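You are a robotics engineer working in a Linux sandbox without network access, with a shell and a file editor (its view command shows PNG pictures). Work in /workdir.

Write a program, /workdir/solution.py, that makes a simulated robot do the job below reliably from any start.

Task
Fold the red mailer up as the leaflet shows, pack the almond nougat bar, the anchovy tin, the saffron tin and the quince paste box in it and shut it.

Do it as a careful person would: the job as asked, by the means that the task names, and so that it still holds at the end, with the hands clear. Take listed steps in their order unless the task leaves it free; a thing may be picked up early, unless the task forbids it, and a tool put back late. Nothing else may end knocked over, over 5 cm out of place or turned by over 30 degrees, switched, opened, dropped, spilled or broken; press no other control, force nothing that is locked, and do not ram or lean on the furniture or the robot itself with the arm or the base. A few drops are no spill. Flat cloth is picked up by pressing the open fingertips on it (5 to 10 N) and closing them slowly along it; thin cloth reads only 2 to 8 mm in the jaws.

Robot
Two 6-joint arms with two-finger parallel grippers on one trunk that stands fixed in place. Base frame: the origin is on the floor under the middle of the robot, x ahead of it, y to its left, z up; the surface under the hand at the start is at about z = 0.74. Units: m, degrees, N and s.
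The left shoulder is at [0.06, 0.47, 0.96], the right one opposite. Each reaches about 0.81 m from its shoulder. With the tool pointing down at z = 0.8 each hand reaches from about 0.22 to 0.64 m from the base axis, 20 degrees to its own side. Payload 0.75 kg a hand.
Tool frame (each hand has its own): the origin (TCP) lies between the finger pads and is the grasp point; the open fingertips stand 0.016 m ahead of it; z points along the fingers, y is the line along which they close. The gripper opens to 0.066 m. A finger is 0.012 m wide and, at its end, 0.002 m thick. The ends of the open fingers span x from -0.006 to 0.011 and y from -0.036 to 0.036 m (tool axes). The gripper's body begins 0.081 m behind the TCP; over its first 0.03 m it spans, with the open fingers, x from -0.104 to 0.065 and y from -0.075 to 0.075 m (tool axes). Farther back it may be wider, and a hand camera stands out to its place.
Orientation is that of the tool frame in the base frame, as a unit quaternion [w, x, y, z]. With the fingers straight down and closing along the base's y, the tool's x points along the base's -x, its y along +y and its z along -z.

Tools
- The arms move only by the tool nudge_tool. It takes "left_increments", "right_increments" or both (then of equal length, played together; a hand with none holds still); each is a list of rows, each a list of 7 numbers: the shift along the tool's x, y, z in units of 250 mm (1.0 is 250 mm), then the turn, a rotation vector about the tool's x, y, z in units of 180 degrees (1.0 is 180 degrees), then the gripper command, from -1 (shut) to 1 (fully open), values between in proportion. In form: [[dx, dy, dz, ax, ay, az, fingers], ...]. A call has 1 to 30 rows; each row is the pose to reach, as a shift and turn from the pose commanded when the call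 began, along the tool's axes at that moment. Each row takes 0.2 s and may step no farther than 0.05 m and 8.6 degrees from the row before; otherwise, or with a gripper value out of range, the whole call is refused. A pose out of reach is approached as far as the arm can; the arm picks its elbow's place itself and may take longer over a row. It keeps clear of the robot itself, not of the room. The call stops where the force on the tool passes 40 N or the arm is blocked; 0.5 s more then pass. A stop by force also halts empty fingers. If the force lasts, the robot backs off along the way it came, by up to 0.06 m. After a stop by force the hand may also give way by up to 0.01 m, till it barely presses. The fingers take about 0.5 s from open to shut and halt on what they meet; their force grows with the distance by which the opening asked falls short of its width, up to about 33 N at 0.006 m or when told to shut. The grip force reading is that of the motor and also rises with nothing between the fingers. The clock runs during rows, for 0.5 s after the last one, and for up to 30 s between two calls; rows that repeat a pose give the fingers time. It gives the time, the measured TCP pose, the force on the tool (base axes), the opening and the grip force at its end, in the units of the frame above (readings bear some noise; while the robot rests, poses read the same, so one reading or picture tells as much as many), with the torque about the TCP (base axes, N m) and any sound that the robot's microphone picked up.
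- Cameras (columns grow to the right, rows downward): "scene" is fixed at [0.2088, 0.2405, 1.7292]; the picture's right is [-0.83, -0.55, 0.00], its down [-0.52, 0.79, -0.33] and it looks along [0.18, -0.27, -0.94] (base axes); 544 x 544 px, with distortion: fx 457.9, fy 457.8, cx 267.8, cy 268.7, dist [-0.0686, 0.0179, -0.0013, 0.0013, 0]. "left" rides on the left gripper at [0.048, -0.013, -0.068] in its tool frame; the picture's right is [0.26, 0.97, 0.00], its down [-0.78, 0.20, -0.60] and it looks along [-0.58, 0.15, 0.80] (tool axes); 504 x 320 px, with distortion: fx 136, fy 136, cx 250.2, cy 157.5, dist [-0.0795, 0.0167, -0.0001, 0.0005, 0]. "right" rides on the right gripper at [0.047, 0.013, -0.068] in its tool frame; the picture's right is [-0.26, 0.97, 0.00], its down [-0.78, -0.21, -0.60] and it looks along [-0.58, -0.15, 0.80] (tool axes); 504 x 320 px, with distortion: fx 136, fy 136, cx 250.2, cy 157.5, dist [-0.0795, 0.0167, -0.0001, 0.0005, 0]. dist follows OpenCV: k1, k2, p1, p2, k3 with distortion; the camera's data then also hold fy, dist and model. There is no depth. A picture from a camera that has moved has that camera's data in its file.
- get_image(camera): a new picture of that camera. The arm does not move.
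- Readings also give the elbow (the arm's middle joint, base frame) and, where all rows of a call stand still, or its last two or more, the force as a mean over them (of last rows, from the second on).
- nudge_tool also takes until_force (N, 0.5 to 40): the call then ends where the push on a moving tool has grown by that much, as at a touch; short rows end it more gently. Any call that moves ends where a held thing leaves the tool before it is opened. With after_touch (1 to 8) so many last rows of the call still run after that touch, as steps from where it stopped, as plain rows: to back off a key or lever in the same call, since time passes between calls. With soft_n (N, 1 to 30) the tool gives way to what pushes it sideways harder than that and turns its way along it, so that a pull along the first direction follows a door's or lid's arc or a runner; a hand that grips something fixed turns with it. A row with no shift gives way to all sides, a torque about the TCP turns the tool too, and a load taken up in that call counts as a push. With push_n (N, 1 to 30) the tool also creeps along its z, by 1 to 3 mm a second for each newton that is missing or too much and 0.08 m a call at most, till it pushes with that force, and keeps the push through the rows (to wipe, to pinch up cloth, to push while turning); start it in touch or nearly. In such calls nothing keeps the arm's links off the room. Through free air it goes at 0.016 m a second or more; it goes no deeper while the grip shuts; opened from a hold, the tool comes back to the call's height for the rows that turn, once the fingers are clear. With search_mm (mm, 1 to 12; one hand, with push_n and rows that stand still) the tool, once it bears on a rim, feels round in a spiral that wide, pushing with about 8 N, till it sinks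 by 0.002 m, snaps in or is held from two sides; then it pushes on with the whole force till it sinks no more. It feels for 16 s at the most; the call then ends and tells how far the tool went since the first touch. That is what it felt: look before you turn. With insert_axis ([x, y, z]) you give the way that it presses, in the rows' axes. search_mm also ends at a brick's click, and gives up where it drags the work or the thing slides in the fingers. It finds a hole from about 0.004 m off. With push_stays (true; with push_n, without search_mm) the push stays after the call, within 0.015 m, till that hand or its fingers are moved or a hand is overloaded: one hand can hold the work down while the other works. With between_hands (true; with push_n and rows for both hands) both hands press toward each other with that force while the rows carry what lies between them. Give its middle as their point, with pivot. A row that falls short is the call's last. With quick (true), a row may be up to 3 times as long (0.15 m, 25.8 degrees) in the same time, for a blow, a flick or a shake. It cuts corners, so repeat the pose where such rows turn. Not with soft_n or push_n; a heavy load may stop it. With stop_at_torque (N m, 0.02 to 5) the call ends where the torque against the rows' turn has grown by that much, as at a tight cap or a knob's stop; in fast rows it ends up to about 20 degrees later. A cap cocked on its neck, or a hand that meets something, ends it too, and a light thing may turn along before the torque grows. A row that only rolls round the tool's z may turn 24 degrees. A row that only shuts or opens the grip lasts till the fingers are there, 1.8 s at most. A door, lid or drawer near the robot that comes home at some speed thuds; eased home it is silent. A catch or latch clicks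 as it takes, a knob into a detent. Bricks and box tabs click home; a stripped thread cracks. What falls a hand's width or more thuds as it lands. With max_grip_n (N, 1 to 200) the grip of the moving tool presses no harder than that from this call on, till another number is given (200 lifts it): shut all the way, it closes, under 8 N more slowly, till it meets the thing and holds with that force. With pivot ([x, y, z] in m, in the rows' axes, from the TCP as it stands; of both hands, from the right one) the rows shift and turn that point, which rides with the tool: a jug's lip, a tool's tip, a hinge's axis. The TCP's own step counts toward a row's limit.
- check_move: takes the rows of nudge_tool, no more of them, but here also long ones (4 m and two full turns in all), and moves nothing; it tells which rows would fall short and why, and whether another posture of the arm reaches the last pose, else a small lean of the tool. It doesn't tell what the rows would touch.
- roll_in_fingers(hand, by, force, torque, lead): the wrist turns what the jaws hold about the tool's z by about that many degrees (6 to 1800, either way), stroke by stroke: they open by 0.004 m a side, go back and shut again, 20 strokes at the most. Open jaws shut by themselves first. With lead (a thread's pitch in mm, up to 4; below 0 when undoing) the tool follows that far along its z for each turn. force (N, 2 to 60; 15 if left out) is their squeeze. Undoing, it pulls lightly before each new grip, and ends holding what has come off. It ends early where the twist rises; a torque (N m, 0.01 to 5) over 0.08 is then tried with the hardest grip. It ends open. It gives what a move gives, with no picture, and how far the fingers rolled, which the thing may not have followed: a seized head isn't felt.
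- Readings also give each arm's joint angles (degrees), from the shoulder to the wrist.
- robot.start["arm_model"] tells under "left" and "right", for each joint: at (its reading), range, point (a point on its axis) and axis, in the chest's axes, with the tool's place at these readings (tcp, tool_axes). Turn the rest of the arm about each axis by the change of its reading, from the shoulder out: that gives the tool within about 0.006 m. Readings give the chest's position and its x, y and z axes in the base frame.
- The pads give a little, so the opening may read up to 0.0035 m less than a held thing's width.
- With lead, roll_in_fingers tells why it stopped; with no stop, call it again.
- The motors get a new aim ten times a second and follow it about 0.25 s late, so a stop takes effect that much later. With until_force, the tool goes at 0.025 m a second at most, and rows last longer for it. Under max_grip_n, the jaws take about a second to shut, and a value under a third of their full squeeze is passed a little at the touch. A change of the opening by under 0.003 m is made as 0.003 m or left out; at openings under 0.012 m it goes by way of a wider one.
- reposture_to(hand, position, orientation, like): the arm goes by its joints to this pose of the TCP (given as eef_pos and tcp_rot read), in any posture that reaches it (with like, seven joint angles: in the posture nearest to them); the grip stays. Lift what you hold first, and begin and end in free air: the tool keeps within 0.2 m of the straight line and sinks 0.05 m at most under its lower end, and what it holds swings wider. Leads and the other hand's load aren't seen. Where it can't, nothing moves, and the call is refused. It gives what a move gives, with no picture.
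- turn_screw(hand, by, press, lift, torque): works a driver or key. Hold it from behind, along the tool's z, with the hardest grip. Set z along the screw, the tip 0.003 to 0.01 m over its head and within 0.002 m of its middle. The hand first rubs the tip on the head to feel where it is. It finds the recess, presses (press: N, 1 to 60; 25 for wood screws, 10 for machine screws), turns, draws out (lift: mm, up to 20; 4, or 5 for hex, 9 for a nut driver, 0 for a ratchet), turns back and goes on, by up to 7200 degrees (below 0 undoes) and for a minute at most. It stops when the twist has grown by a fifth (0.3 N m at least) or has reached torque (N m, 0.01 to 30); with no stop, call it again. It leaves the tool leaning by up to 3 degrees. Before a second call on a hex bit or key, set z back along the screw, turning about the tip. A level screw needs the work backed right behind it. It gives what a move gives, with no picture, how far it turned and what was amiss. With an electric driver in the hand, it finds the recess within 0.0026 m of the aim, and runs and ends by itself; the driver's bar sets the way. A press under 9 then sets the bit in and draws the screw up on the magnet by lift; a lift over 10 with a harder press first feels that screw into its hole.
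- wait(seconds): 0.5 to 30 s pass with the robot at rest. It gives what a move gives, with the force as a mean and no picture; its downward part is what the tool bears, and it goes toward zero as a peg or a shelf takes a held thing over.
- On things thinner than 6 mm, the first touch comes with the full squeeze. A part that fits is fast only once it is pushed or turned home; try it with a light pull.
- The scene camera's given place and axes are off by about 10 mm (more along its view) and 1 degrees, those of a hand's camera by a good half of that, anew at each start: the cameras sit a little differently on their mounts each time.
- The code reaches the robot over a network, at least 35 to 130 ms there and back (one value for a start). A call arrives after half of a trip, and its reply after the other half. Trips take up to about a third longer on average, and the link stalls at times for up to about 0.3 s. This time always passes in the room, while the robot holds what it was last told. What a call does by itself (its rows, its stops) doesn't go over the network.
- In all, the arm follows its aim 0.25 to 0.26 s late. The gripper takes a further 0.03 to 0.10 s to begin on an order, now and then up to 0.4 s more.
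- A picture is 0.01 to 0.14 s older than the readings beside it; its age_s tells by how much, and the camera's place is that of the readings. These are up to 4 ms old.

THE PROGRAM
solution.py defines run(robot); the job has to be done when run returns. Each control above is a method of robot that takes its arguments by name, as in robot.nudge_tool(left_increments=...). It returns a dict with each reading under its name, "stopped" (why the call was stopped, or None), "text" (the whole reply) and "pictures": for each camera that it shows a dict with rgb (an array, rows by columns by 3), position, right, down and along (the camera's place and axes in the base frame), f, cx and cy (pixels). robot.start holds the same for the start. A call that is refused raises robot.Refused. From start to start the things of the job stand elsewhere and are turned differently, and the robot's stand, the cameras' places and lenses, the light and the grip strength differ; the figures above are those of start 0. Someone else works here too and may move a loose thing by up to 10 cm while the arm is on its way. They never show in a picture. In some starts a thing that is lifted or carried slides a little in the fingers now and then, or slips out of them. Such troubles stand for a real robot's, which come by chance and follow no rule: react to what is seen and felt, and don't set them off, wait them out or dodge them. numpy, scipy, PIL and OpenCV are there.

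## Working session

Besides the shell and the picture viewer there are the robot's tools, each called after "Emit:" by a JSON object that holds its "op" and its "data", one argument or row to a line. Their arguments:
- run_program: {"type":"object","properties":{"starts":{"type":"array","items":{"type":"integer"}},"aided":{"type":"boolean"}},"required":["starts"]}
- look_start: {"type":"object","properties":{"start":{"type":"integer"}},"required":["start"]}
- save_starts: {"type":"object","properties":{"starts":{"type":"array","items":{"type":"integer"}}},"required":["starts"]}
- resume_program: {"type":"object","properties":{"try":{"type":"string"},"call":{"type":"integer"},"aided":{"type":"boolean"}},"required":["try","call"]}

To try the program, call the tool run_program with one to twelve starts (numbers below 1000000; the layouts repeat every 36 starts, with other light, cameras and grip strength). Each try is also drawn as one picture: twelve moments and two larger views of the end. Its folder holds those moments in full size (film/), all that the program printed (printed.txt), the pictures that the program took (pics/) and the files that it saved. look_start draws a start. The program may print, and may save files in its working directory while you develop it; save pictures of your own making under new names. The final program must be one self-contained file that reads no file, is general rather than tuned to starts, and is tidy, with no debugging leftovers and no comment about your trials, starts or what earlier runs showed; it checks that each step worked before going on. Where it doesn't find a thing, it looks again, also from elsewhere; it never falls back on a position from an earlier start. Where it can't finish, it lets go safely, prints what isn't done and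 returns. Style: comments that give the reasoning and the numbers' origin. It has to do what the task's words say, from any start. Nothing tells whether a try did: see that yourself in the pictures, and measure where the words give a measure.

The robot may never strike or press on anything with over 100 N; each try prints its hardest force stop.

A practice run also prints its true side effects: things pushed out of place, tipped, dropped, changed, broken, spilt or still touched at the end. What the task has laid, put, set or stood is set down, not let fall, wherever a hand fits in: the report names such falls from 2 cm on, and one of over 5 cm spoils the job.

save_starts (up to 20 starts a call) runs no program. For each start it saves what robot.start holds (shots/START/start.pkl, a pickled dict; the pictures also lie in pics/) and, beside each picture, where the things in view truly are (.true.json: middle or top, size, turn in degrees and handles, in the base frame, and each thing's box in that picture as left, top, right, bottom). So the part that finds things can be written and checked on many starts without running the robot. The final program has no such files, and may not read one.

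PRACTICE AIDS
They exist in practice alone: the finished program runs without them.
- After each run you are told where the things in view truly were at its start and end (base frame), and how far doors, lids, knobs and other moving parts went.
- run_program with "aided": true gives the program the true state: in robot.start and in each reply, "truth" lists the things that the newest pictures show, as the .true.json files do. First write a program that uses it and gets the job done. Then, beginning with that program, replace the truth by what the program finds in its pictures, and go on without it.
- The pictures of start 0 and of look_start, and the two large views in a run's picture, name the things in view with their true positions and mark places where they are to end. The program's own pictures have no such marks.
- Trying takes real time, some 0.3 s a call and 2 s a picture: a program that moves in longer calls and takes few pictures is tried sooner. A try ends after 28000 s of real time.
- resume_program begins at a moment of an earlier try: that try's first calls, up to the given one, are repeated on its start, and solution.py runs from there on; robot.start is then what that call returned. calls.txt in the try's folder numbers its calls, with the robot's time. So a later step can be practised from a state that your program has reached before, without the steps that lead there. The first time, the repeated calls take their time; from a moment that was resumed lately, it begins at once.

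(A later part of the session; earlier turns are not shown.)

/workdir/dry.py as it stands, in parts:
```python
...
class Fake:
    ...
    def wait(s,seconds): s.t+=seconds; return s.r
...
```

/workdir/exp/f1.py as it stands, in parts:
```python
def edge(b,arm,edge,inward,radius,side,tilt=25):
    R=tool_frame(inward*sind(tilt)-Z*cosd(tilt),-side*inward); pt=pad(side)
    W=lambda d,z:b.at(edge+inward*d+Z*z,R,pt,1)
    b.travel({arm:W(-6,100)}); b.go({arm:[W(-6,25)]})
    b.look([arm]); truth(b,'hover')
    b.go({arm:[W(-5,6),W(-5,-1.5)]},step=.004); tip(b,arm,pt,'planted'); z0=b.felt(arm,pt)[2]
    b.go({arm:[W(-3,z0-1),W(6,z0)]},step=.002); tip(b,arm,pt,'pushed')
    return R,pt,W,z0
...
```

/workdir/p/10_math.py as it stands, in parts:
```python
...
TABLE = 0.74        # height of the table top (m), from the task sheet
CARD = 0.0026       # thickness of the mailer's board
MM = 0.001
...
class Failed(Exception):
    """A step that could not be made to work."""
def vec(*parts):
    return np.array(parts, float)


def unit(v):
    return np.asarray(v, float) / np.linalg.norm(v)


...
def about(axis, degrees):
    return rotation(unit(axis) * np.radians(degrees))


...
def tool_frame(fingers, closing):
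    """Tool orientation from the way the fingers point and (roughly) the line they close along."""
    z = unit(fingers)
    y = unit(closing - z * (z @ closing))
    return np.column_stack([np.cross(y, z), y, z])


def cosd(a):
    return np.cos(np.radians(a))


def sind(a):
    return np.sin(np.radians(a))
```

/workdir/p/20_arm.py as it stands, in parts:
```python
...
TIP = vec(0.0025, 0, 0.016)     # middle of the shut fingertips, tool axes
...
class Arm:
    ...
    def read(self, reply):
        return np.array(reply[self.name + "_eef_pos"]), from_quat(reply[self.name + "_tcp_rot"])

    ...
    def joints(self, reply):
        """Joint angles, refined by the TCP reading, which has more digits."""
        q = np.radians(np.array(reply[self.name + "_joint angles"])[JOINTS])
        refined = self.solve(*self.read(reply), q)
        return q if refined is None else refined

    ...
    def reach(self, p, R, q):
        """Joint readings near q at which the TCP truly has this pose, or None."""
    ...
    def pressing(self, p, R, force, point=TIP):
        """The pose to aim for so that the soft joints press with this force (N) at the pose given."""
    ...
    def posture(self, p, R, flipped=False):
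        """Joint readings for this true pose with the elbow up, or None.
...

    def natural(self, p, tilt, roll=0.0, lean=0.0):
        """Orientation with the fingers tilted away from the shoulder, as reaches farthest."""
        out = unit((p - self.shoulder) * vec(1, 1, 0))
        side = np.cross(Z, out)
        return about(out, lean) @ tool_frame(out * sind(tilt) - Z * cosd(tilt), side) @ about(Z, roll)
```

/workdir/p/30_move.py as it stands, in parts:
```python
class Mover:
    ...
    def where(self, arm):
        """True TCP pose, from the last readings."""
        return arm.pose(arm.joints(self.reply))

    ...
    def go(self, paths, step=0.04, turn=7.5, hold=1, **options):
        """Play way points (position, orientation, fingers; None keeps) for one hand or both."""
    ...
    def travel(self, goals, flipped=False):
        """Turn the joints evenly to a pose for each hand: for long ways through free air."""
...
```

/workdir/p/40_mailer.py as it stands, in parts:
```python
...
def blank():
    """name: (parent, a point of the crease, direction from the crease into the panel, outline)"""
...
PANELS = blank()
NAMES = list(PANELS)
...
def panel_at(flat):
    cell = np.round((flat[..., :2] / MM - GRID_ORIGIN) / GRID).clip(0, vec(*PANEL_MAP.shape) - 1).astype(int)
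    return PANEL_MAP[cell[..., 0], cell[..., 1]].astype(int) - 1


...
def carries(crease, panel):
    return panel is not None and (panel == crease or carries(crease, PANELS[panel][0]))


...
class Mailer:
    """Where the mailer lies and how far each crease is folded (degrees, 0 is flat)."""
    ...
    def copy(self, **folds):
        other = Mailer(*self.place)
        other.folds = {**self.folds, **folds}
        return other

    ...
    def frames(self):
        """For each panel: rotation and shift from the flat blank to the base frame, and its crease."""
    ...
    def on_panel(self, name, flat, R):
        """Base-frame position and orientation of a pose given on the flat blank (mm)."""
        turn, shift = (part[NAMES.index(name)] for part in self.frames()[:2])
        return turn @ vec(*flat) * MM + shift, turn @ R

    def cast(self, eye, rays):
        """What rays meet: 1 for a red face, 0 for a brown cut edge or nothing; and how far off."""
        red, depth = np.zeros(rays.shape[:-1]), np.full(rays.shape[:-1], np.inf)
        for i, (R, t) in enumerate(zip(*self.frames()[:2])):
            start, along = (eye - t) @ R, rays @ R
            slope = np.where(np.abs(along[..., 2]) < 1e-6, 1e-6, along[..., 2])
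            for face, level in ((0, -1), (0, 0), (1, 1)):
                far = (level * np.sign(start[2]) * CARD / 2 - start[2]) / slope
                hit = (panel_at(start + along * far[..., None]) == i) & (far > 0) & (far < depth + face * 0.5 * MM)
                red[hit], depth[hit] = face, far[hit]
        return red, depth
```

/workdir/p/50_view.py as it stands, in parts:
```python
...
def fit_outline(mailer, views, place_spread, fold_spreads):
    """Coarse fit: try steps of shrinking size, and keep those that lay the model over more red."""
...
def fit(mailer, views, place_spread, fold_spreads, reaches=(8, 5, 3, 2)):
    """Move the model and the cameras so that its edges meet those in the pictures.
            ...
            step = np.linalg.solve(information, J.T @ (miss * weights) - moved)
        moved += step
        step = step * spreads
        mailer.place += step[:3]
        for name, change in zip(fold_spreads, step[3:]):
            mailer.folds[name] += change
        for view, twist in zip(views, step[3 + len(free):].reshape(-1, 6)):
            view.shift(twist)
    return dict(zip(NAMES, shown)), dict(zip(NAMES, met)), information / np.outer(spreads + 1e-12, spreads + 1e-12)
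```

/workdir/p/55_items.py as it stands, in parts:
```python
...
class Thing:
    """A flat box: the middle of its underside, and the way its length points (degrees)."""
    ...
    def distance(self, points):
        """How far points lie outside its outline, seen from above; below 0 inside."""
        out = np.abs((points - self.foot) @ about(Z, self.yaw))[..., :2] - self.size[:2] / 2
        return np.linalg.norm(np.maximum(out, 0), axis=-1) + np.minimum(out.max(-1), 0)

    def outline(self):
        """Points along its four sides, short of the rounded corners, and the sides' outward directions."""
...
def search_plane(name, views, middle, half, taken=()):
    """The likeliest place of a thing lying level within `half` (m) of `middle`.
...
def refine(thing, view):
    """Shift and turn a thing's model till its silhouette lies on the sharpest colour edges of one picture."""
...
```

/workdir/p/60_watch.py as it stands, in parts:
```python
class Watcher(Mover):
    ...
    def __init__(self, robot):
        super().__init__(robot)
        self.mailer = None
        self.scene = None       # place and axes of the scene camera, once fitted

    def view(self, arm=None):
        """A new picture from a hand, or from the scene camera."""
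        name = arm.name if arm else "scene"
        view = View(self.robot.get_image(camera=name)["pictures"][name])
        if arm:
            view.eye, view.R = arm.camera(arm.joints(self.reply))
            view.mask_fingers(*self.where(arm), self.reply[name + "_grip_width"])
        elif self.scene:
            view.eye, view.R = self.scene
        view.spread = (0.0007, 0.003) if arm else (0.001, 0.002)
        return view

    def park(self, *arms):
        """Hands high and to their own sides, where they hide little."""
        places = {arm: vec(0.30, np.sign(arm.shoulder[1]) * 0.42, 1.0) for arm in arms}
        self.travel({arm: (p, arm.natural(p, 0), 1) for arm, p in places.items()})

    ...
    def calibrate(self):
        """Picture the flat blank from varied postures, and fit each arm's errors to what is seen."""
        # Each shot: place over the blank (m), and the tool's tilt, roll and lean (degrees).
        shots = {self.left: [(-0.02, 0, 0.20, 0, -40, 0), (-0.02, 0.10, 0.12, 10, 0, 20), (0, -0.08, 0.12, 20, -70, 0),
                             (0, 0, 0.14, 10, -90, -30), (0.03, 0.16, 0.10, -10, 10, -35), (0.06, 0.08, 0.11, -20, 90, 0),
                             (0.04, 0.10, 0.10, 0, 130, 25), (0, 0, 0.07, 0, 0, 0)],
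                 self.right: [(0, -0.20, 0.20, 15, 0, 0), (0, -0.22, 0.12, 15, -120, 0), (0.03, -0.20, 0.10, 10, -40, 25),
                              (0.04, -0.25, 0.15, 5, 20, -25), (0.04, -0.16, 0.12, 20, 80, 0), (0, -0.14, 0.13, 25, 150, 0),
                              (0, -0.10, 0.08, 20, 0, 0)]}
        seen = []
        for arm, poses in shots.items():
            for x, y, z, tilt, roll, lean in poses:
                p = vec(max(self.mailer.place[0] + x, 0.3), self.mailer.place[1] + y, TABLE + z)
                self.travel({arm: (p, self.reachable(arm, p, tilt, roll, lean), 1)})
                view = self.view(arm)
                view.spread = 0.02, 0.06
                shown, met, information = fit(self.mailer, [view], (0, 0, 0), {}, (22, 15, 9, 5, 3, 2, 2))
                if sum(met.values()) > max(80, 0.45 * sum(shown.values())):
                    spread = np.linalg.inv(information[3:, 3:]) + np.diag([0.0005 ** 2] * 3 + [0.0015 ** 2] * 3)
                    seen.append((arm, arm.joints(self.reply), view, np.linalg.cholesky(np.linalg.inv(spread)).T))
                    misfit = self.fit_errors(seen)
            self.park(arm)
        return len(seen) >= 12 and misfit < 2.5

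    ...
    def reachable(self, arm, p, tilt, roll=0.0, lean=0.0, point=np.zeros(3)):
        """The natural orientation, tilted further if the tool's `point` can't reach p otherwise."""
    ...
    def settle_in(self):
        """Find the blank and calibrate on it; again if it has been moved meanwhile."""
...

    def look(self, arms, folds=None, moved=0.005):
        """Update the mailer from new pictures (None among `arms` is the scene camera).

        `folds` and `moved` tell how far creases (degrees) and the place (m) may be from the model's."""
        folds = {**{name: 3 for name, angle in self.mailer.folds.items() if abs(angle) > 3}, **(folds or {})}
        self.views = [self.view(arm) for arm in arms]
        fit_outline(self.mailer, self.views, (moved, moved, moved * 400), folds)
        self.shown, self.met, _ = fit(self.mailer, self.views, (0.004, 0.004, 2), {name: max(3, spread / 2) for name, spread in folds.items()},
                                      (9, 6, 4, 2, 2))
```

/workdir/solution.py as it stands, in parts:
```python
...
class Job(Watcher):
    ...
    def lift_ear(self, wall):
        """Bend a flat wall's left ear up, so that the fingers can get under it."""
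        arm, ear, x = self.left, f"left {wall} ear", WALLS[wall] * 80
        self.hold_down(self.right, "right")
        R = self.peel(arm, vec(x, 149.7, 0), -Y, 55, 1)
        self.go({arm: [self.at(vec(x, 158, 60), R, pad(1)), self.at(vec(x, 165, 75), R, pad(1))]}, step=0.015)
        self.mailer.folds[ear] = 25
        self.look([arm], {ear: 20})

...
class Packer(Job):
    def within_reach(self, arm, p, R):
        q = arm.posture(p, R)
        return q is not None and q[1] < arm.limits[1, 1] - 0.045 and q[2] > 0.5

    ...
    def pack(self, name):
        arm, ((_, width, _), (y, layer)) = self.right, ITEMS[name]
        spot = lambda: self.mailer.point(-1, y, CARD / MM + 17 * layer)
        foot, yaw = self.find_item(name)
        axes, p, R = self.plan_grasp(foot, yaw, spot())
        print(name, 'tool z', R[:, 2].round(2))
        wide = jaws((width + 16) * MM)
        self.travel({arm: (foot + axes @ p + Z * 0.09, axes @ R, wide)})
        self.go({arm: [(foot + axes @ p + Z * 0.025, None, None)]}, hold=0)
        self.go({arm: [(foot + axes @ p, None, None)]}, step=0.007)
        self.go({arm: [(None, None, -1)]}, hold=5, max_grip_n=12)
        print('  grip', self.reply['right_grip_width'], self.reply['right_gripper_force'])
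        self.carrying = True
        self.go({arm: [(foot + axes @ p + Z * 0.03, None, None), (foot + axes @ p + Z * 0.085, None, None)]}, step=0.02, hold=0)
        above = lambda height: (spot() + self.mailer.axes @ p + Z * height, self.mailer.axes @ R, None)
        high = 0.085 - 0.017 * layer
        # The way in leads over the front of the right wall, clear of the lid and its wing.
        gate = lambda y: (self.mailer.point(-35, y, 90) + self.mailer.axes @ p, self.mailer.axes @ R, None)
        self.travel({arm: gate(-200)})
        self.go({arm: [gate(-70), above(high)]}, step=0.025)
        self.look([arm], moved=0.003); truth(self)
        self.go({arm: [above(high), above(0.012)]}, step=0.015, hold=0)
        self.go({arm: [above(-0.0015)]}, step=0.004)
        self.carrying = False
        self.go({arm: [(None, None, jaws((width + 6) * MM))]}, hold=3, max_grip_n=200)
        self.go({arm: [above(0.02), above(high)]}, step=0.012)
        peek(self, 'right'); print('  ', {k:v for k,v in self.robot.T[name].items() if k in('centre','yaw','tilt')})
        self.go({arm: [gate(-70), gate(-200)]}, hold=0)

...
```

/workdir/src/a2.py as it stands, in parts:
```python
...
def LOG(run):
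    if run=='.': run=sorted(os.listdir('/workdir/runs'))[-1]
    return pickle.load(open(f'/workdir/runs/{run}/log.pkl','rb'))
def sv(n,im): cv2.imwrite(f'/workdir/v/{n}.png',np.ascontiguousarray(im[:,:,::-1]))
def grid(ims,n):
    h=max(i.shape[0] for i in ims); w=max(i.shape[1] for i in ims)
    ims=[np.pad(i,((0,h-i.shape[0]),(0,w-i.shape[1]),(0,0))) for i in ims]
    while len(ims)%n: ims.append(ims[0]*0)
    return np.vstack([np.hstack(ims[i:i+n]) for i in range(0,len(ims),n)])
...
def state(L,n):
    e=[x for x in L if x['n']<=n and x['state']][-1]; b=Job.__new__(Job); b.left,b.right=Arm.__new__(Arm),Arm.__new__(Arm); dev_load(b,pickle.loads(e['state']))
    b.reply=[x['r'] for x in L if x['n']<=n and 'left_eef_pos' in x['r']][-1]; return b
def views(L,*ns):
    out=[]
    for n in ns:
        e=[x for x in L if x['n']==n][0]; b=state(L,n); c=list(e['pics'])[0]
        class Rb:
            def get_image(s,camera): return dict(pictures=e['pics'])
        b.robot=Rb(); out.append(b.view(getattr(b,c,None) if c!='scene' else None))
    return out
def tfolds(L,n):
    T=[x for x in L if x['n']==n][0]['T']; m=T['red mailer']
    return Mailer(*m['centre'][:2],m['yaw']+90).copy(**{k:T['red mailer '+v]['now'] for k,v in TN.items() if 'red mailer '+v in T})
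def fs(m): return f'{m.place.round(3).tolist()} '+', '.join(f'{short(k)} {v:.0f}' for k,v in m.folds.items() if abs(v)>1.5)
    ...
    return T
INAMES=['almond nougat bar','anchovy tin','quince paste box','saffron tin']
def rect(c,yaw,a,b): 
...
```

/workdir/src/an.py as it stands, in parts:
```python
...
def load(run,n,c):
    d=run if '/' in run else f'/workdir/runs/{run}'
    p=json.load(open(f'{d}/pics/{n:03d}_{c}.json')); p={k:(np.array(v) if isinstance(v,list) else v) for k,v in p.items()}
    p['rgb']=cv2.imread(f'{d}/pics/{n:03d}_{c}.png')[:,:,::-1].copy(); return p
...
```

View /workdir/v/a.png

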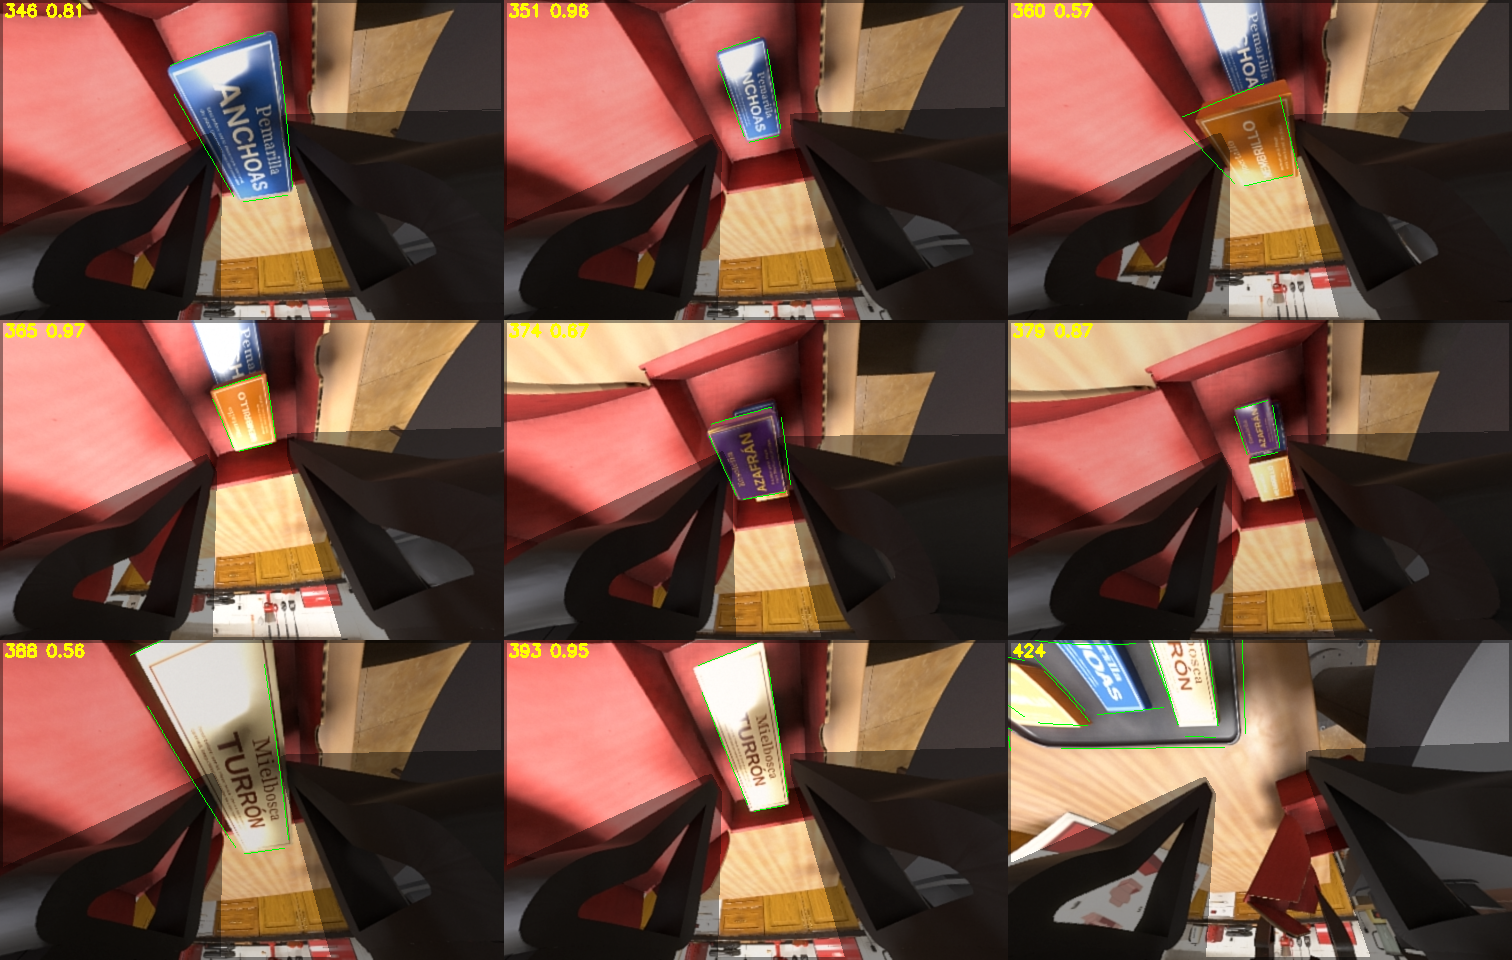

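```bash
cd /workdir && cat > /tmp/ds.py <<'E'
exec(open('/workdir/src/a2.py').read())
D=[]
for run in sorted(os.listdir('/workdir/runs')):
    if int(run[:3])<27: continue
    try: L=LOG(run)
    except Exception as e: print(run,e); continue
    for a,b in zip(L[1:],L[2:]):
        if a['kind']==b['kind']=='get_image' and a['kw']['camera']=='left' and b['kw']['camera']=='scene':
            try:
                st=state(L,a['n']); q=st.left.joints(st.reply); p,R=st.where(st.left); m=tfolds(L,b['n'])
                if p[1]-m.place[1]<.15: continue
                D.append(dict(run=run,n=a['n'],views=views(L,a['n'],b['n']),truth=m,nominal=st.mailer,flipped=q[4]<0))
                print(len(D)-1,run,a['n'],'F' if q[4]<0 else ' ',fs(m)[:150])
            except Exception as e: print(run,a['n'],repr(e))
pickle.dump([{**d,'views':[v.__dict__ for v in d['views']],'truth':d['truth'].__dict__,'nominal':d['nominal'].__dict__} for d in D],open('/tmp/D.pkl','wb'))
E
python3 /tmp/ds.py
```

```text
0 027_start0 68 F [0.415, 0.173, -18.0] back 87, LBE 4
1 027_start0 102 F [0.41, 0.173, -2.0] front 87, back 82, LFE 4, LBE 4, RBE -12
2 027_start0 120 F [0.399, 0.17, 1.0] front 87, back 99, LFE 4, LBE 12, RFE -8, RBE -12
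3 027_start0 135 F [0.417, 0.168, -3.0] front 104, back 99, LFE 4, LBE 12, RFE -8, RBE -12
4 027_start0 155   [0.422, 0.16, -3.0] front 31, back 99, LFE 56, LBE 14, LO 43, LR 45, LI 7, RFE -6, RBE -9
5 027_start13 68 F [0.413, 0.22, -21.0] back 87, LBE 4
6 027_start13 102 F [0.418, 0.218, 0.0] front 87, back 82, LFE 4, LBE 4, RBE -12
7 027_start13 120 F [0.405, 0.215, 3.0] front 87, back 101, LFE 4, LBE 13, RFE -10, RBE -12
8 027_start13 135 F [0.421, 0.214, -1.0] front 115, back 101, LFE 4, LBE 13, RFE -10, RBE -12
9 029_start0 122 F [0.407, 0.172, -1.0] front 87, back 86, LFE 4, LBE 93, RFE -8, RBE -12
10 029_start0 139 F [0.412, 0.172, -3.0] front 88, back 86, LFE 100, LBE 93, RFE -8, RBE -12
11 030_start0 161   [0.411, 0.171, -2.0] front 83, back 86, LFE 100, LBE 93, LO 49, LR 38, LI 13, RFE -8, RBE -12
12 030_start0 171   [0.411, 0.171, -2.0] front 83, back 86, LFE 88, LBE 90, LO 50, LR 40, LI 58, RFE -8, RBE -12
13 032_start0 119 F [0.406, 0.172, -1.0] front 87, back 94, LFE 4, LBE 93, RFE -8, RBE -12
14 032_start0 133 F [0.408, 0.172, -2.0] front 97, back 94, LFE 92, LBE 93, RFE -8, RBE -12
15 032_start0 151   [0.409, 0.17, -2.0] front 86, back 94, LFE 92, LBE 93, LO 45, LR 22, LI 3, RFE -8, RBE -12
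16 032_start0 161   [0.41, 0.17, -2.0] front 86, back 94, LFE 90, LBE 90, LO 51, LR 42, LI 56, RFE -8, RBE -12
17 033_start0 151   [0.407, 0.171, -1.0] front 87, back 94, LFE 92, LBE 93, LO 90, LR 28, LI 4, RFE -8, RBE -12
18 033_start0 161   [0.407, 0.171, -1.0] front 87, back 94, LFE 89, LBE 93, LO 90, LR 53, LI 32, RFE -8, RBE -12
19 034_start0 165   [0.408, 0.171, -1.0] front 87, back 94, LFE 88, LBE 90, LO 51, LR 52, LI 64, RFE -8, RBE -12
20 036_start0 189   [0.41, 0.105, 178.0] front 89, back 88, LFE 90, LBE 90, LO 90, LR 80, LI 99, RFE -8, RBE -12
21 037_start0 207 F [0.412, 0.104, 177.0] front 89, back 91, LFE 90, LBE 90, LO 90, LR 80, LI 99, RFE -8, RBE 90
22 037_start0 221 F [0.406, 0.105, 180.0] front 90, back 91, LFE 90, LBE 90, LO 90, LR 80, LI 99, RFE 93, RBE 90
23 037_start0 239   [0.408, 0.106, 178.0] front 90, back 91, LFE 90, LBE 90, LO 90, LR 80, LI 99, RFE 93, RBE 90, RR 42, RI 16
24 037_start0 263   [0.41, 0.107, 177.0] front 91, back 91, LFE 90, LBE 90, LO 90, LR 80, LI 99, RFE 92, RBE 90, RR 26, RI 17
25 038_start0 234   [0.405, 0.105, 180.0] front 90, back 91, LFE 90, LBE 90, LO 90, LR 80, LI 99, RFE 92, RBE 91, RR 42, RI 17
26 038_start0 237   [0.407, 0.105, 178.0] front 90, back 91, LFE 90, LBE 90, LO 90, LR 80, LI 99, RFE 92, RBE 91, RR 40, RI 18
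27 038_start0 240   [0.41, 0.104, 177.0] front 90, back 91, LFE 91, LBE 90, LO 90, LR 80, LI 99, RFE 92, RBE 91, RR 27, RI 14
28 038_start0 243   [0.414, 0.101, 177.0] front 90, back 91, LFE 91, LBE 90, LO 90, LR 80, LI 99, RFE 92, RBE 91, RR 18, RI 4
29 038_start0 246   [0.414, 0.101, 177.0] front 90, back 91, LFE 91, LBE 90, LO 90, LR 80, LI 99, RFE 92, RBE 91, RR 18, RI 4
30 038_start0 253   [0.414, 0.101, 177.0] front 90, back 91, LFE 91, LBE 90, LO 90, LR 80, LI 99, RFE 92, RBE 91, RR 18, RI 4
31 038_start0 277   [0.418, 0.104, 175.0] front 91, back 91, LFE 91, LBE 90, LO 90, LR 80, LI 99, RFE 92, RBE 91, RR 39, RI 5
32 039_start0 244   [0.405, 0.105, 180.0] front 90, back 91, LFE 90, LBE 90, LO 90, LR 80, LI 99, RFE 92, RBE 91, RO 90, RR 18, RI 5
33 039_start0 261   [0.405, 0.106, 179.0] front 90, back 91, LFE 90, LBE 90, LO 90, LR 80, LI 99, RFE 90, RBE 90, RO 90, RR 80, RI 100
34 041_start0 283 F [0.406, 0.106, 179.0] front 90, back 90, LFE 90, LBE 90, LO 90, LR 80, LI 99, RFE 90, RBE 90, RW 88, RO 90, RR 80, RI 100
35 041_start0 300   [0.338, 0.058, -5.0] front 90, back 90, LFE 90, LBE 90, LO 90, LR 80, LI 99, RFE 90, RBE 90, RW 88, RO 90, RR 80, RI 100
36 041_start0 318 F [0.341, 0.056, -6.0] front 90, back 90, LFE 90, LBE 90, LW 91, LO 90, LR 80, LI 99, RFE 90, RBE 90, RW 88, RO 90, RR 80, RI 99
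37 042_start0 332   [0.339, 0.059, -6.0] front 90, back 89, lid -51, tuck 81, LFE 90, LBE 90, LW 90, LO 90, LR 80, LI 99, RFE 90, RBE 90, RW 88, RO 90, RR 80, RI 99
38 042_start0 396   [0.339, 0.059, -6.0] front 90, back 89, lid -51, tuck 81, LFE 90, LBE 90, LW 90, LO 90, LR 80, LI 99, RFE 90, RBE 90, RW 88, RO 90, RR 80, RI 99
39 043_start0 396   [0.343, 0.06, -6.0] front 90, back 90, lid -52, tuck 81, LFE 90, LBE 90, LW 90, LO 90, LR 80, LI 99, RFE 90, RBE 90, RW 88, RO 90, RR 80, RI 99
```

```bash
cd /workdir && cat >> src/a2.py <<'E'
def DS(path='/tmp/D.pkl'):
    D=pickle.load(open(path,'rb'))
    def mk(c,d): o=c.__new__(c); o.__dict__.update(d); return o
    for d in D: d['views']=[mk(View,v) for v in d['views']]; d['truth']=mk(Mailer,d['truth']); d['nominal']=mk(Mailer,d['nominal'])
    return D
E
cat > /tmp/a.py <<'E'
exec(open('/workdir/src/a2.py').read())
D=DS(); ims=[]
for i in (1,9,10,16,17,28,33,36,37):
    im=D[i]['views'][0].rgb.copy(); cv2.putText(im,str(i),(4,16),0,.55,(255,255,0),2); ims.append(im)
sv('a',grid(ims,3))
E
python3 /tmp/a.py
```

```text
(no output)
```

View /workdir/v/a.png

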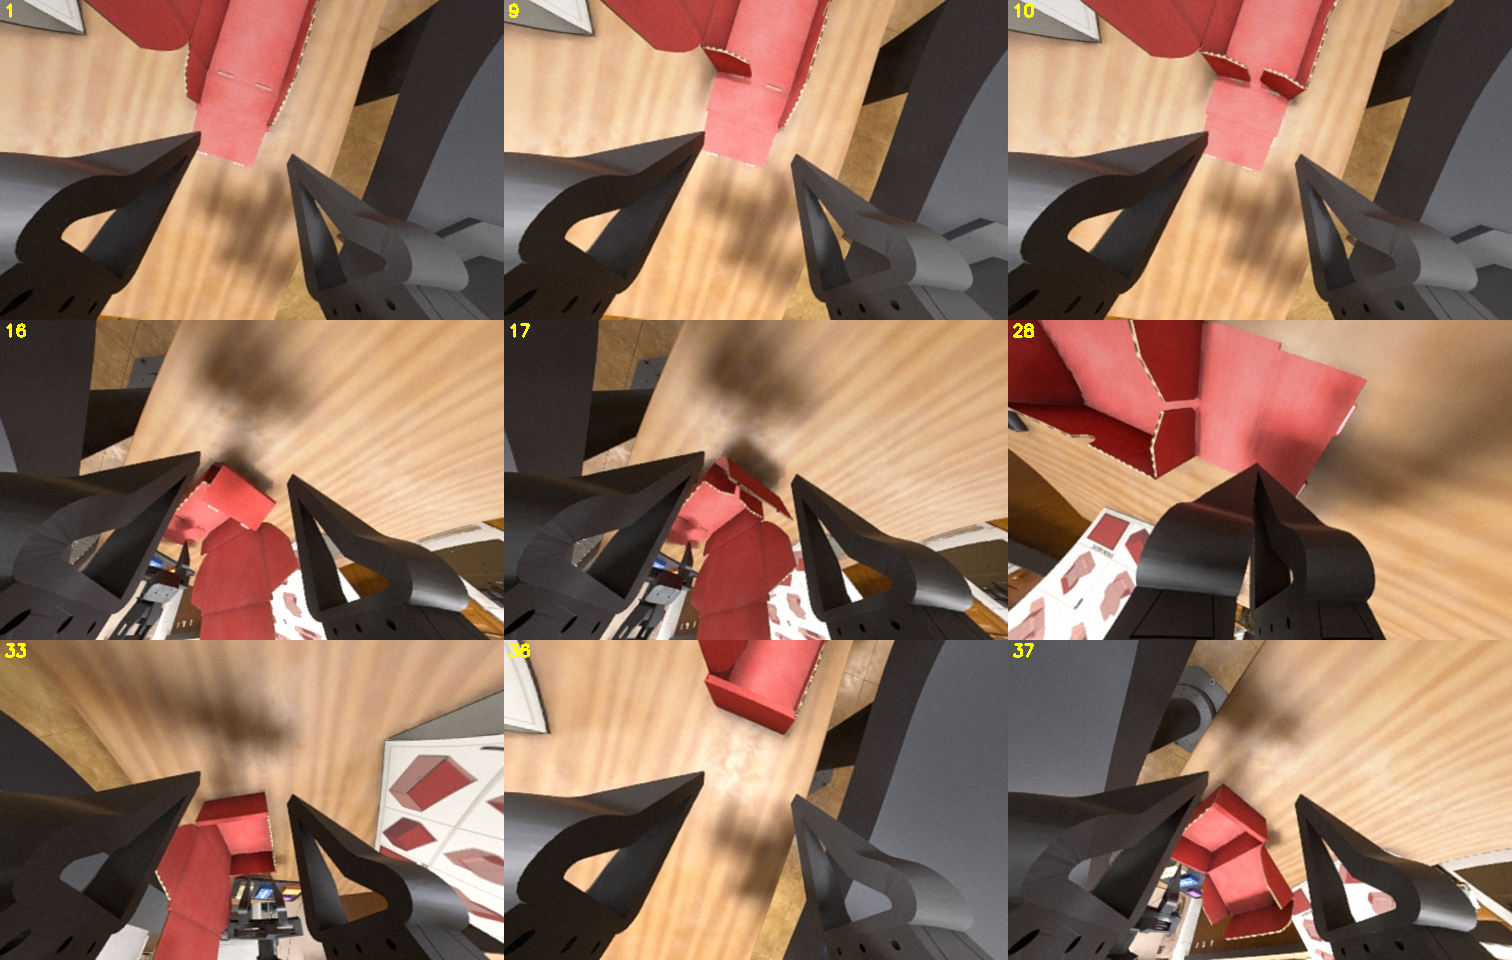

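```bash
cd /workdir && cat > /tmp/a.py <<'E'
exec(open('/workdir/src/a2.py').read())
import copy
D=DS()
def trial(d,base,ch,spread=12):
    vs=[copy.copy(v) for v in d['views']]; m=base.copy(**ch)
    folds={**{n:3 for n,a in m.folds.items() if abs(a)>3},**{k:spread for k in ch}}
    o=fit_outline(m,vs,(.005,.005,2),folds)
    sh,me,_=fit(m,vs,(.004,.004,2),{n:max(3,s/2) for n,s in folds.items()},(9,6,4,2,2))
    own=[n for n in NAMES if any(carries(k,n) for k in ch)]
    return f"{'/'.join(f'{m.folds[k]:.0f}' for k in ch)} o{o:.3f} all {sum(me.values()):.0f}/{sum(sh.values()):.0f} own {sum(me[n] for n in own):.0f}/{sum(sh[n] for n in own):.0f}"
t0=time.time()
for i,name in ((1,'left back ear'),(2,'left back ear'),(3,'left front ear'),(7,'left back ear'),(9,'left back ear'),(9,'left front ear'),(10,'left front ear'),(21,'right back ear'),(21,'right front ear'),(22,'right front ear'),(34,'right wing'),(36,'left wing'),(33,'right wing')):
    d=D[i]; base=d['truth'].copy(front=87,back=87); base.place[:2]+=(.004,0)
    print(i,name,round(d['truth'].folds[name]),' | '.join(trial(d,base,{name:a}) for a in (5,45,88)))
for i,s in ((12,'left'),(16,'left'),(19,'left'),(15,'left'),(33,'right'),(32,'right'),(24,'right')):
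    d=D[i]; base=d['truth'].copy(front=87,back=87); base.place[:2]+=(.004,0); ks=[s+' outer',s+' rim',s+' inner']
    print(i,[round(d['truth'].folds[k]) for k in ks],' | '.join(trial(d,base,dict(zip(ks,a)),8) for a in ((2,18,5),(47,20,5),(50,45,60),(90,81,99))))
print(time.time()-t0)
E
python3 /tmp/a.py
```

```text
1 left back ear 4 4 o1.817 all 605/714 own 43/45 | 4 o1.799 all 606/719 own 42/45 | 92 o1.770 all 569/747 own 12/56
2 left back ear 12 12 o1.786 all 561/661 own 33/45 | 13 o1.778 all 553/665 own 32/44 | 90 o1.774 all 532/692 own 12/54
3 left front ear 4 5 o1.790 all 574/671 own 67/80 | 45 o1.790 all 499/676 own 7/72 | 94 o1.790 all 501/655 own 17/53
7 left back ear 13 15 o1.779 all 574/695 own 53/68 | 45 o1.784 all 551/722 own 9/69 | 87 o1.784 all 553/715 own 15/68
9 left back ear 93 36 o1.771 all 536/702 own 15/58 | 44 o1.789 all 545/697 own 14/46 | 93 o1.792 all 590/709 own 55/58
9 left front ear 4 4 o1.792 all 593/713 own 51/70 | 45 o1.776 all 533/725 own 2/67 | 94 o1.776 all 533/709 own 10/56
10 left front ear 100 8 o1.778 all 535/698 own 22/62 | 44 o1.780 all 502/656 own 3/42 | 100 o1.780 all 579/714 own 38/59
21 right back ear 90 20 o1.642 all 469/650 own 18/64 | 44 o1.645 all 456/657 own 5/66 | 91 o1.645 all 486/623 own 28/35
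21 right front ear -8 -9 o1.643 all 493/625 own 54/61 | 45 o1.616 all 426/649 own 1/79 | 89 o1.609 all 429/618 own 7/50
22 right front ear 93 11 o1.641 all 480/641 own 14/47 | 45 o1.636 all 493/679 own 10/73 | 93 o1.637 all 542/674 own 48/68
34 right wing 88 43 o1.602 all 430/594 own 3/60 | 51 o1.609 all 424/607 own 27/84 | 87 o1.613 all 444/607 own 31/73
36 left wing 91 38 o1.679 all 379/543 own 8/72 | 60 o1.701 all 394/557 own 27/58 | 92 o1.703 all 454/582 own 50/68
33 right wing 0 2 o1.498 all 669/868 own 52/67 | 62 o1.395 all 556/844 own 8/86 | 88 o1.397 all 552/837 own 0/70
12 [50, 40, 58] 49/30/17 o1.678 all 466/892 own 116/200 | 49/29/16 o1.752 all 508/930 own 138/240 | 49/44/59 o1.770 all 495/813 own 130/163 | 51/91/109 o1.734 all 469/944 own 111/210
16 [51, 42, 56] 49/33/12 o1.680 all 615/923 own 137/236 | 50/31/15 o1.751 all 604/924 own 138/237 | 49/45/59 o1.770 all 610/807 own 131/162 | 51/96/104 o1.732 all 585/941 own 122/208
19 [51, 52, 64] 50/31/14 o1.661 all 595/886 own 124/216 | 50/33/11 o1.733 all 607/912 own 134/238 | 50/46/59 o1.754 all 604/797 own 116/162 | 52/86/113 o1.720 all 585/932 own 107/209
15 [45, 22, 3] 26/46/16 o1.648 all 590/962 own 62/238 | 44/21/6 o1.758 all 647/921 own 137/193 | 44/44/60 o1.732 all 550/821 own 89/157 | 84/98/116 o1.697 all 524/908 own 54/211
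33 [90, 80, 100] 53/29/9 o1.323 all 574/923 own 54/227 | 86/20/5 o1.448 all 667/840 own 110/178 | 87/44/59 o1.462 all 670/850 own 110/189 | 91/81/99 o1.498 all 654/834 own 94/143
32 [90, 18, 5] 44/29/-1 o1.460 all 702/870 own 153/188 | 46/15/11 o1.527 all 676/843 own 132/161 | 46/46/60 o1.484 all 571/782 own 80/176 | 45/78/97 o1.431 all 603/860 own 71/185
24 [1, 26, 17] 0/30/13 o1.584 all 668/814 own 145/165 | 11/22/6 o1.543 all 651/820 own 108/165 | 2/41/58 o1.352 all 590/864 own 63/212 | 63/127/127 o1.291 all 548/804 own 22/145
85.9323058128357
```

```bash
cd /workdir && cat > p/00_head.py <<'E'
"""Fold the red mailer, pack the four treats in it and shut it.

The arms are soft and read some degrees wrong, so both are first calibrated on the flat blank.
The left hand then folds while the right one holds the mailer down; the mailer is turned round
for its second side, because the tray is in the way on the right. The right hand packs.
A model of the mailer is fitted to new pictures after every step, and the next step is always
the first one that this model shows to be undone."""
import copy
E
python3 - <<'E'
import re
def edit(path,*pairs):
    s=open(path).read()
    for a,b in pairs:
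        assert s.count(a)==1,(path,a,s.count(a)); s=s.replace(a,b)
    open(path,'w').write(s)

edit('p/40_mailer.py',('''    def cast(self, eye, rays):''','''    def touches(self, points, margin=0.004):
        """Whether any of the points is this near to a panel."""
        for i, (R, t) in enumerate(zip(*self.frames()[:2])):
            flat = (points - t) @ R
            if (panel_at(flat[np.abs(flat[:, 2]) < margin]) == i).any():
                return True
        return False

    def cast(self, eye, rays):'''))

edit('p/50_view.py',('''    return dict(zip(NAMES, shown)), dict(zip(NAMES, met)), information / np.outer(spreads + 1e-12, spreads + 1e-12)
''','''    return shown, met, information / np.outer(spreads + 1e-12, spreads + 1e-12)


class Fit:
    """The mailer's model fitted to some pictures, and how well they bear it out."""

    def __init__(self, mailer, views, folds, moved):
        self.mailer, views = mailer.copy(), [copy.copy(view) for view in views]
        overlap = fit_outline(self.mailer, views, (moved, moved, moved * 400), folds)
        shown, met, _ = fit(self.mailer, views, (0.004, 0.004, 2), {name: max(3, spread / 2) for name, spread in folds.items()},
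                            (9, 6, 4, 2, 2))
        # The share of edges found is about 0.75 for a panel that is where the model has it, and 0.25 otherwise.
        self.agreement = met.sum() / max(shown.sum(), 60)
        self.support = dict(zip(NAMES, met / np.maximum(shown, 12)))
        self.score = met.sum() - shown.sum() / 2 + 500 * overlap


def search_around(mailer, views):
    """A copy of the model at the place within 14 cm and 60 degrees where it covers the most red."""
    corners = (mailer.corners() - mailer.point(0, 0, 0)) @ mailer.axes
    shifts = np.arange(-7, 8) * 0.02

    def covered(place):
        moved = corners @ about(Z, place[2]).T + vec(*place[:2], TABLE)
        return sum(view.overlap(moved) for view in views)

    found = mailer.copy()
    found.place = max((mailer.place + vec(x, y, yaw) for x in shifts for y in shifts for yaw in range(-60, 61, 15)), key=covered)
    return found
'''))

s=open('p/60_watch.py').read()
s=s[:s.index("    def look(self")]+'''    def look(self, arms, folds=None, moved=0.005, otherwise=(), anywhere=False):
        """Update the mailer from new pictures (None among `arms` is the scene camera).

        `folds` and `moved` tell how far creases (degrees) and the place (m) may be from the model's.
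        `otherwise` lists the angles that a step leaves when it goes wrong. They are tried unless the
        pictures bear the model out, and with `anywhere`, so are other places."""
        views = [self.view(arm) for arm in arms]
        loose = {name: 3 for name, angle in self.mailer.folds.items() if abs(angle) > 3}
        spreads = {name: spread for name, spread in {**loose, **(folds or {})}.items() if name not in self.fixed}

        def explained(mailer, moved):
            fits = [Fit(mailer, views, spreads, moved)]
            if any(fits[0].support[name] < 0.55 for state in otherwise for name in state if "rim" not in name):
                fits += [Fit(mailer.copy(**state), views, spreads, moved) for state in otherwise]
            return max(fits, key=lambda one: one.score)

        best = explained(self.mailer, moved)
        if anywhere and best.agreement < 0.55:
            best = max(best, explained(search_around(self.mailer, views), 0.015), key=lambda one: one.score)
        self.agreement = best.agreement
        if best.agreement < 0.35 and not anywhere:
            raise Failed("the mailer isn't where it was")
        self.mailer = best.mailer
'''
s=s.replace("sum(met.values()) > max(80, 0.45 * sum(shown.values()))","met.sum() > max(80, 0.45 * shown.sum())")
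s=s.replace("        self.scene = None       # place","        self.fixed = set()      # the creases that locked tabs hold at known angles\n        self.agreement = 0.0    # the share of the model's edges that the last pictures showed\n        self.scene = None       # place")
open('p/60_watch.py','w').write(s)
E
cat > p/70_fold.py <<'E'


# ---------------------------------------------------------------- folding
# The board's creases keep about 0.6 of a bend beyond 12 degrees, so a panel that is to stay
# square has to be bent nearly double.

OPEN = 0.066
SIDES = {"left": 1, "right": -1}
WALLS = {"back": 1, "front": -1}
RIM_HEIGHT = 60.6   # mm: top of a finished side wall


def pad(side, opening=OPEN):
    """The end of one finger's pad, in tool axes."""
    return TIP + Y * side * opening / 2


def jaws(opening):
    """The gripper command for an opening (m)."""
    return float(np.clip(2 * opening / OPEN - 1, -1, 1))


class Folder(Watcher):
    """The single moves that fold the mailer. Each ends with a look at what it has done."""

    def __init__(self, robot):
        super().__init__(robot)
        self.holding = None     # the place at which the right hand presses the mailer down
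        self.locked = set()     # the sides whose tabs are home

    def at(self, place, R, point, fingers=None):
        """Way point that puts the tool's `point` at `place` (mm), with both place and R in mailer axes."""
        R = self.mailer.axes @ R
        return self.mailer.point(*place) - R @ point, R, fingers

    def felt(self, arm, point):
        """Where the tool's `point` is, in mailer axes (mm)."""
        p, R = self.where(arm)
        return self.mailer.axes.T @ (p + R @ point - self.mailer.point(0, 0, 0)) / MM

    def check_clamp(self, panel):
        """Jaws shut on the board read 1.8 mm, empty ones 0."""
        if not 0.0007 < self.reply["left_grip_width"] < 0.005:
            raise Failed(f"the {panel} isn't between the fingers")

    def survey(self, folds=None, moved=0.005, otherwise=()):
        """Look at the mailer from the left, without turning the wrist over; again if it is found elsewhere."""
        arm, flipped = self.left, self.left.aim[4] < 0
        for again in range(3):
            before = self.mailer.place.copy()
            middle = self.mailer.point(0, 0, 0).clip(vec(0.36, -0.1, 0), vec(0.44, 0.3, 1)) + Z * 0.03 * again
            if flipped:
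                p, R = middle + vec(-0.02, 0.23, 0.15), tool_frame(vec(0.1, -1.2, -1), -X)
            else:
                p, R = middle + vec(-0.03, 0.18, 0.16), tool_frame(vec(0.1, -0.5, -1), X)
            self.travel({arm: (p, R, 1)}, flipped)
            self.look([arm, None], folds, moved, otherwise, anywhere=True)
            if self.agreement > 0.5 and np.linalg.norm((self.mailer.place - before)[:2]) < 0.03:
                return
            self.let_up()
            moved = 0.015
        if self.agreement < 0.4:
            raise Failed("the mailer wasn't found")

    def press(self, arm, p, R, force):
        """Bring the fingertips down on what lies at this pose, and press with this force."""
        self.go({arm: [(p + Z * 0.012, R, None)]}, hold=0)
        self.go({arm: [(p + Z * 0.001, R, None), (*arm.pressing(p, R, force * Z / 2), None), (*arm.pressing(p, R, force), None)]},
                step=0.004)

    def hold_down(self):
        """Press the right fingertips on the flap or rim next to them, so that the mailer can't slide or turn."""
        if self.holding is not None and np.abs((self.mailer.place - self.holding) / vec(0.012, 0.012, 6)).max() < 1:
            return
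        self.let_up()
        arm, side = self.right, "right" if cosd(self.mailer.place[2]) > 0 else "left"
        s = SIDES[side]
        out = self.mailer.axes @ Y * s
        if side in self.locked:
            # The hand keeps away from the lid, and its wide side is turned outward to leave room for
            # the other hand. The rim is right over the floor's edge, so the push is a little inward.
            spot, roll, least, opening, force = vec(-26, s * 96, RIM_HEIGHT), -1, 25, 0.042, -14 * Z - 3 * out
        else:
            spot, roll, least, opening, force = vec(0, s * 185, CARD / MM), 1, 5, OPEN, -14 * Z
        for tilt in range(least, 56, 5):
            pose = lambda: self.at(spot, tool_frame(-Y * s * sind(tilt) - Z * cosd(tilt), X * s * roll), TIP + X * 0.003 * roll)[:2]
            if all(arm.within_reach(pose()[0] + Z * height, pose()[1]) for height in (-0.015, 0.05)):
                break
        p, R = pose()
        self.travel({arm: (p + Z * 0.08 + out * 0.03, R, jaws(opening))})
        self.go({arm: [(p + Z * 0.035 + out * 0.01, R, None)]}, hold=0)
        self.look([arm, None], moved=0.003)
        self.holding = self.mailer.place.copy()
        self.press(arm, *pose(), force)

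    def let_up(self):
        if self.holding is not None:
            arm, self.holding = self.right, None
            p, R = self.where(arm)
            self.go({arm: [(p + Z * 0.008, R, None)]}, step=0.006, hold=0)
            self.go({arm: [(p + Z * 0.07 - R[:, 2] * 0.06, R, None)]}, hold=0)
            self.park(arm)

    def drag(self, *places):
        """Slide the mailer through these places: by its front wall, or, while that lies flat,
        with the open fingertips pressed on its floor."""
        arm, wall, turn = self.left, self.mailer.folds["front"] > 60, places[-1][2] - self.mailer.place[2]
        self.let_up()

        def pose(place, roll):
            mailer = Mailer(*place)
            R = mailer.axes @ tool_frame(-Z + X * 0.03 * wall, X * roll)
            return mailer.point(*((-60, 0, 36) if wall else (0, 0, CARD / MM))) - R @ TIP, R

        # Of the two ways to hold the hand, take the one that keeps the wrist's roll in its range.
        roll = min((1, -1), key=lambda roll: 9 if (q := arm.posture(*pose(self.mailer.place, roll))) is None
                   else abs(q[5] + np.radians(turn) / 2))
        over = lambda: self.mailer.point(-62 if wall else -22, 0, 146)
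        self.travel({arm: (over() + vec(0, 0.24, 0.04), pose(self.mailer.place, roll)[1], 0.2 if wall else 1)})
        self.go({arm: [(over(), None, None)]})
        self.look([arm])
        p, R = pose(self.mailer.place, roll)
        path = []
        for start, end in zip((self.mailer.place, *places), places):
            count = 4 + int(max(np.linalg.norm((end - start)[:2]) / 0.012, abs(end[2] - start[2]) / 4.5))
            path += [pose(start + (end - start) * part, roll) for part in np.sin(np.linspace(0, np.pi / 2, count)) ** 2]
        self.go({arm: [(p + Z * 0.05, R, None)]}, hold=0)
        if wall:
            self.go({arm: [(p, R, None), (p, R, -0.3), (p, R, -0.7), (p, R, -1)]}, hold=2)
            self.check_clamp("front wall")
            self.go({arm: [(*step, None) for step in path]}, hold=2)
        else:
            self.press(arm, p, R, -Z * 8)
            self.go({arm: [(*arm.pressing(*step, -Z * 8), None) for step in path]}, hold=2)
        self.mailer.place = places[-1].copy()
        p, R = self.where(arm)
        self.go({arm: [(p, R, -0.7), (p, R, -0.3)] if wall else [(p + Z * 0.008, R, None)]}, step=0.006, hold=1)
        self.go({arm: [(p + Z * 0.05, R, None), (over(), R, None), (over() + vec(0, 0.2, 0.03), R, None)]}, hold=0)
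        self.survey(moved=0.015)

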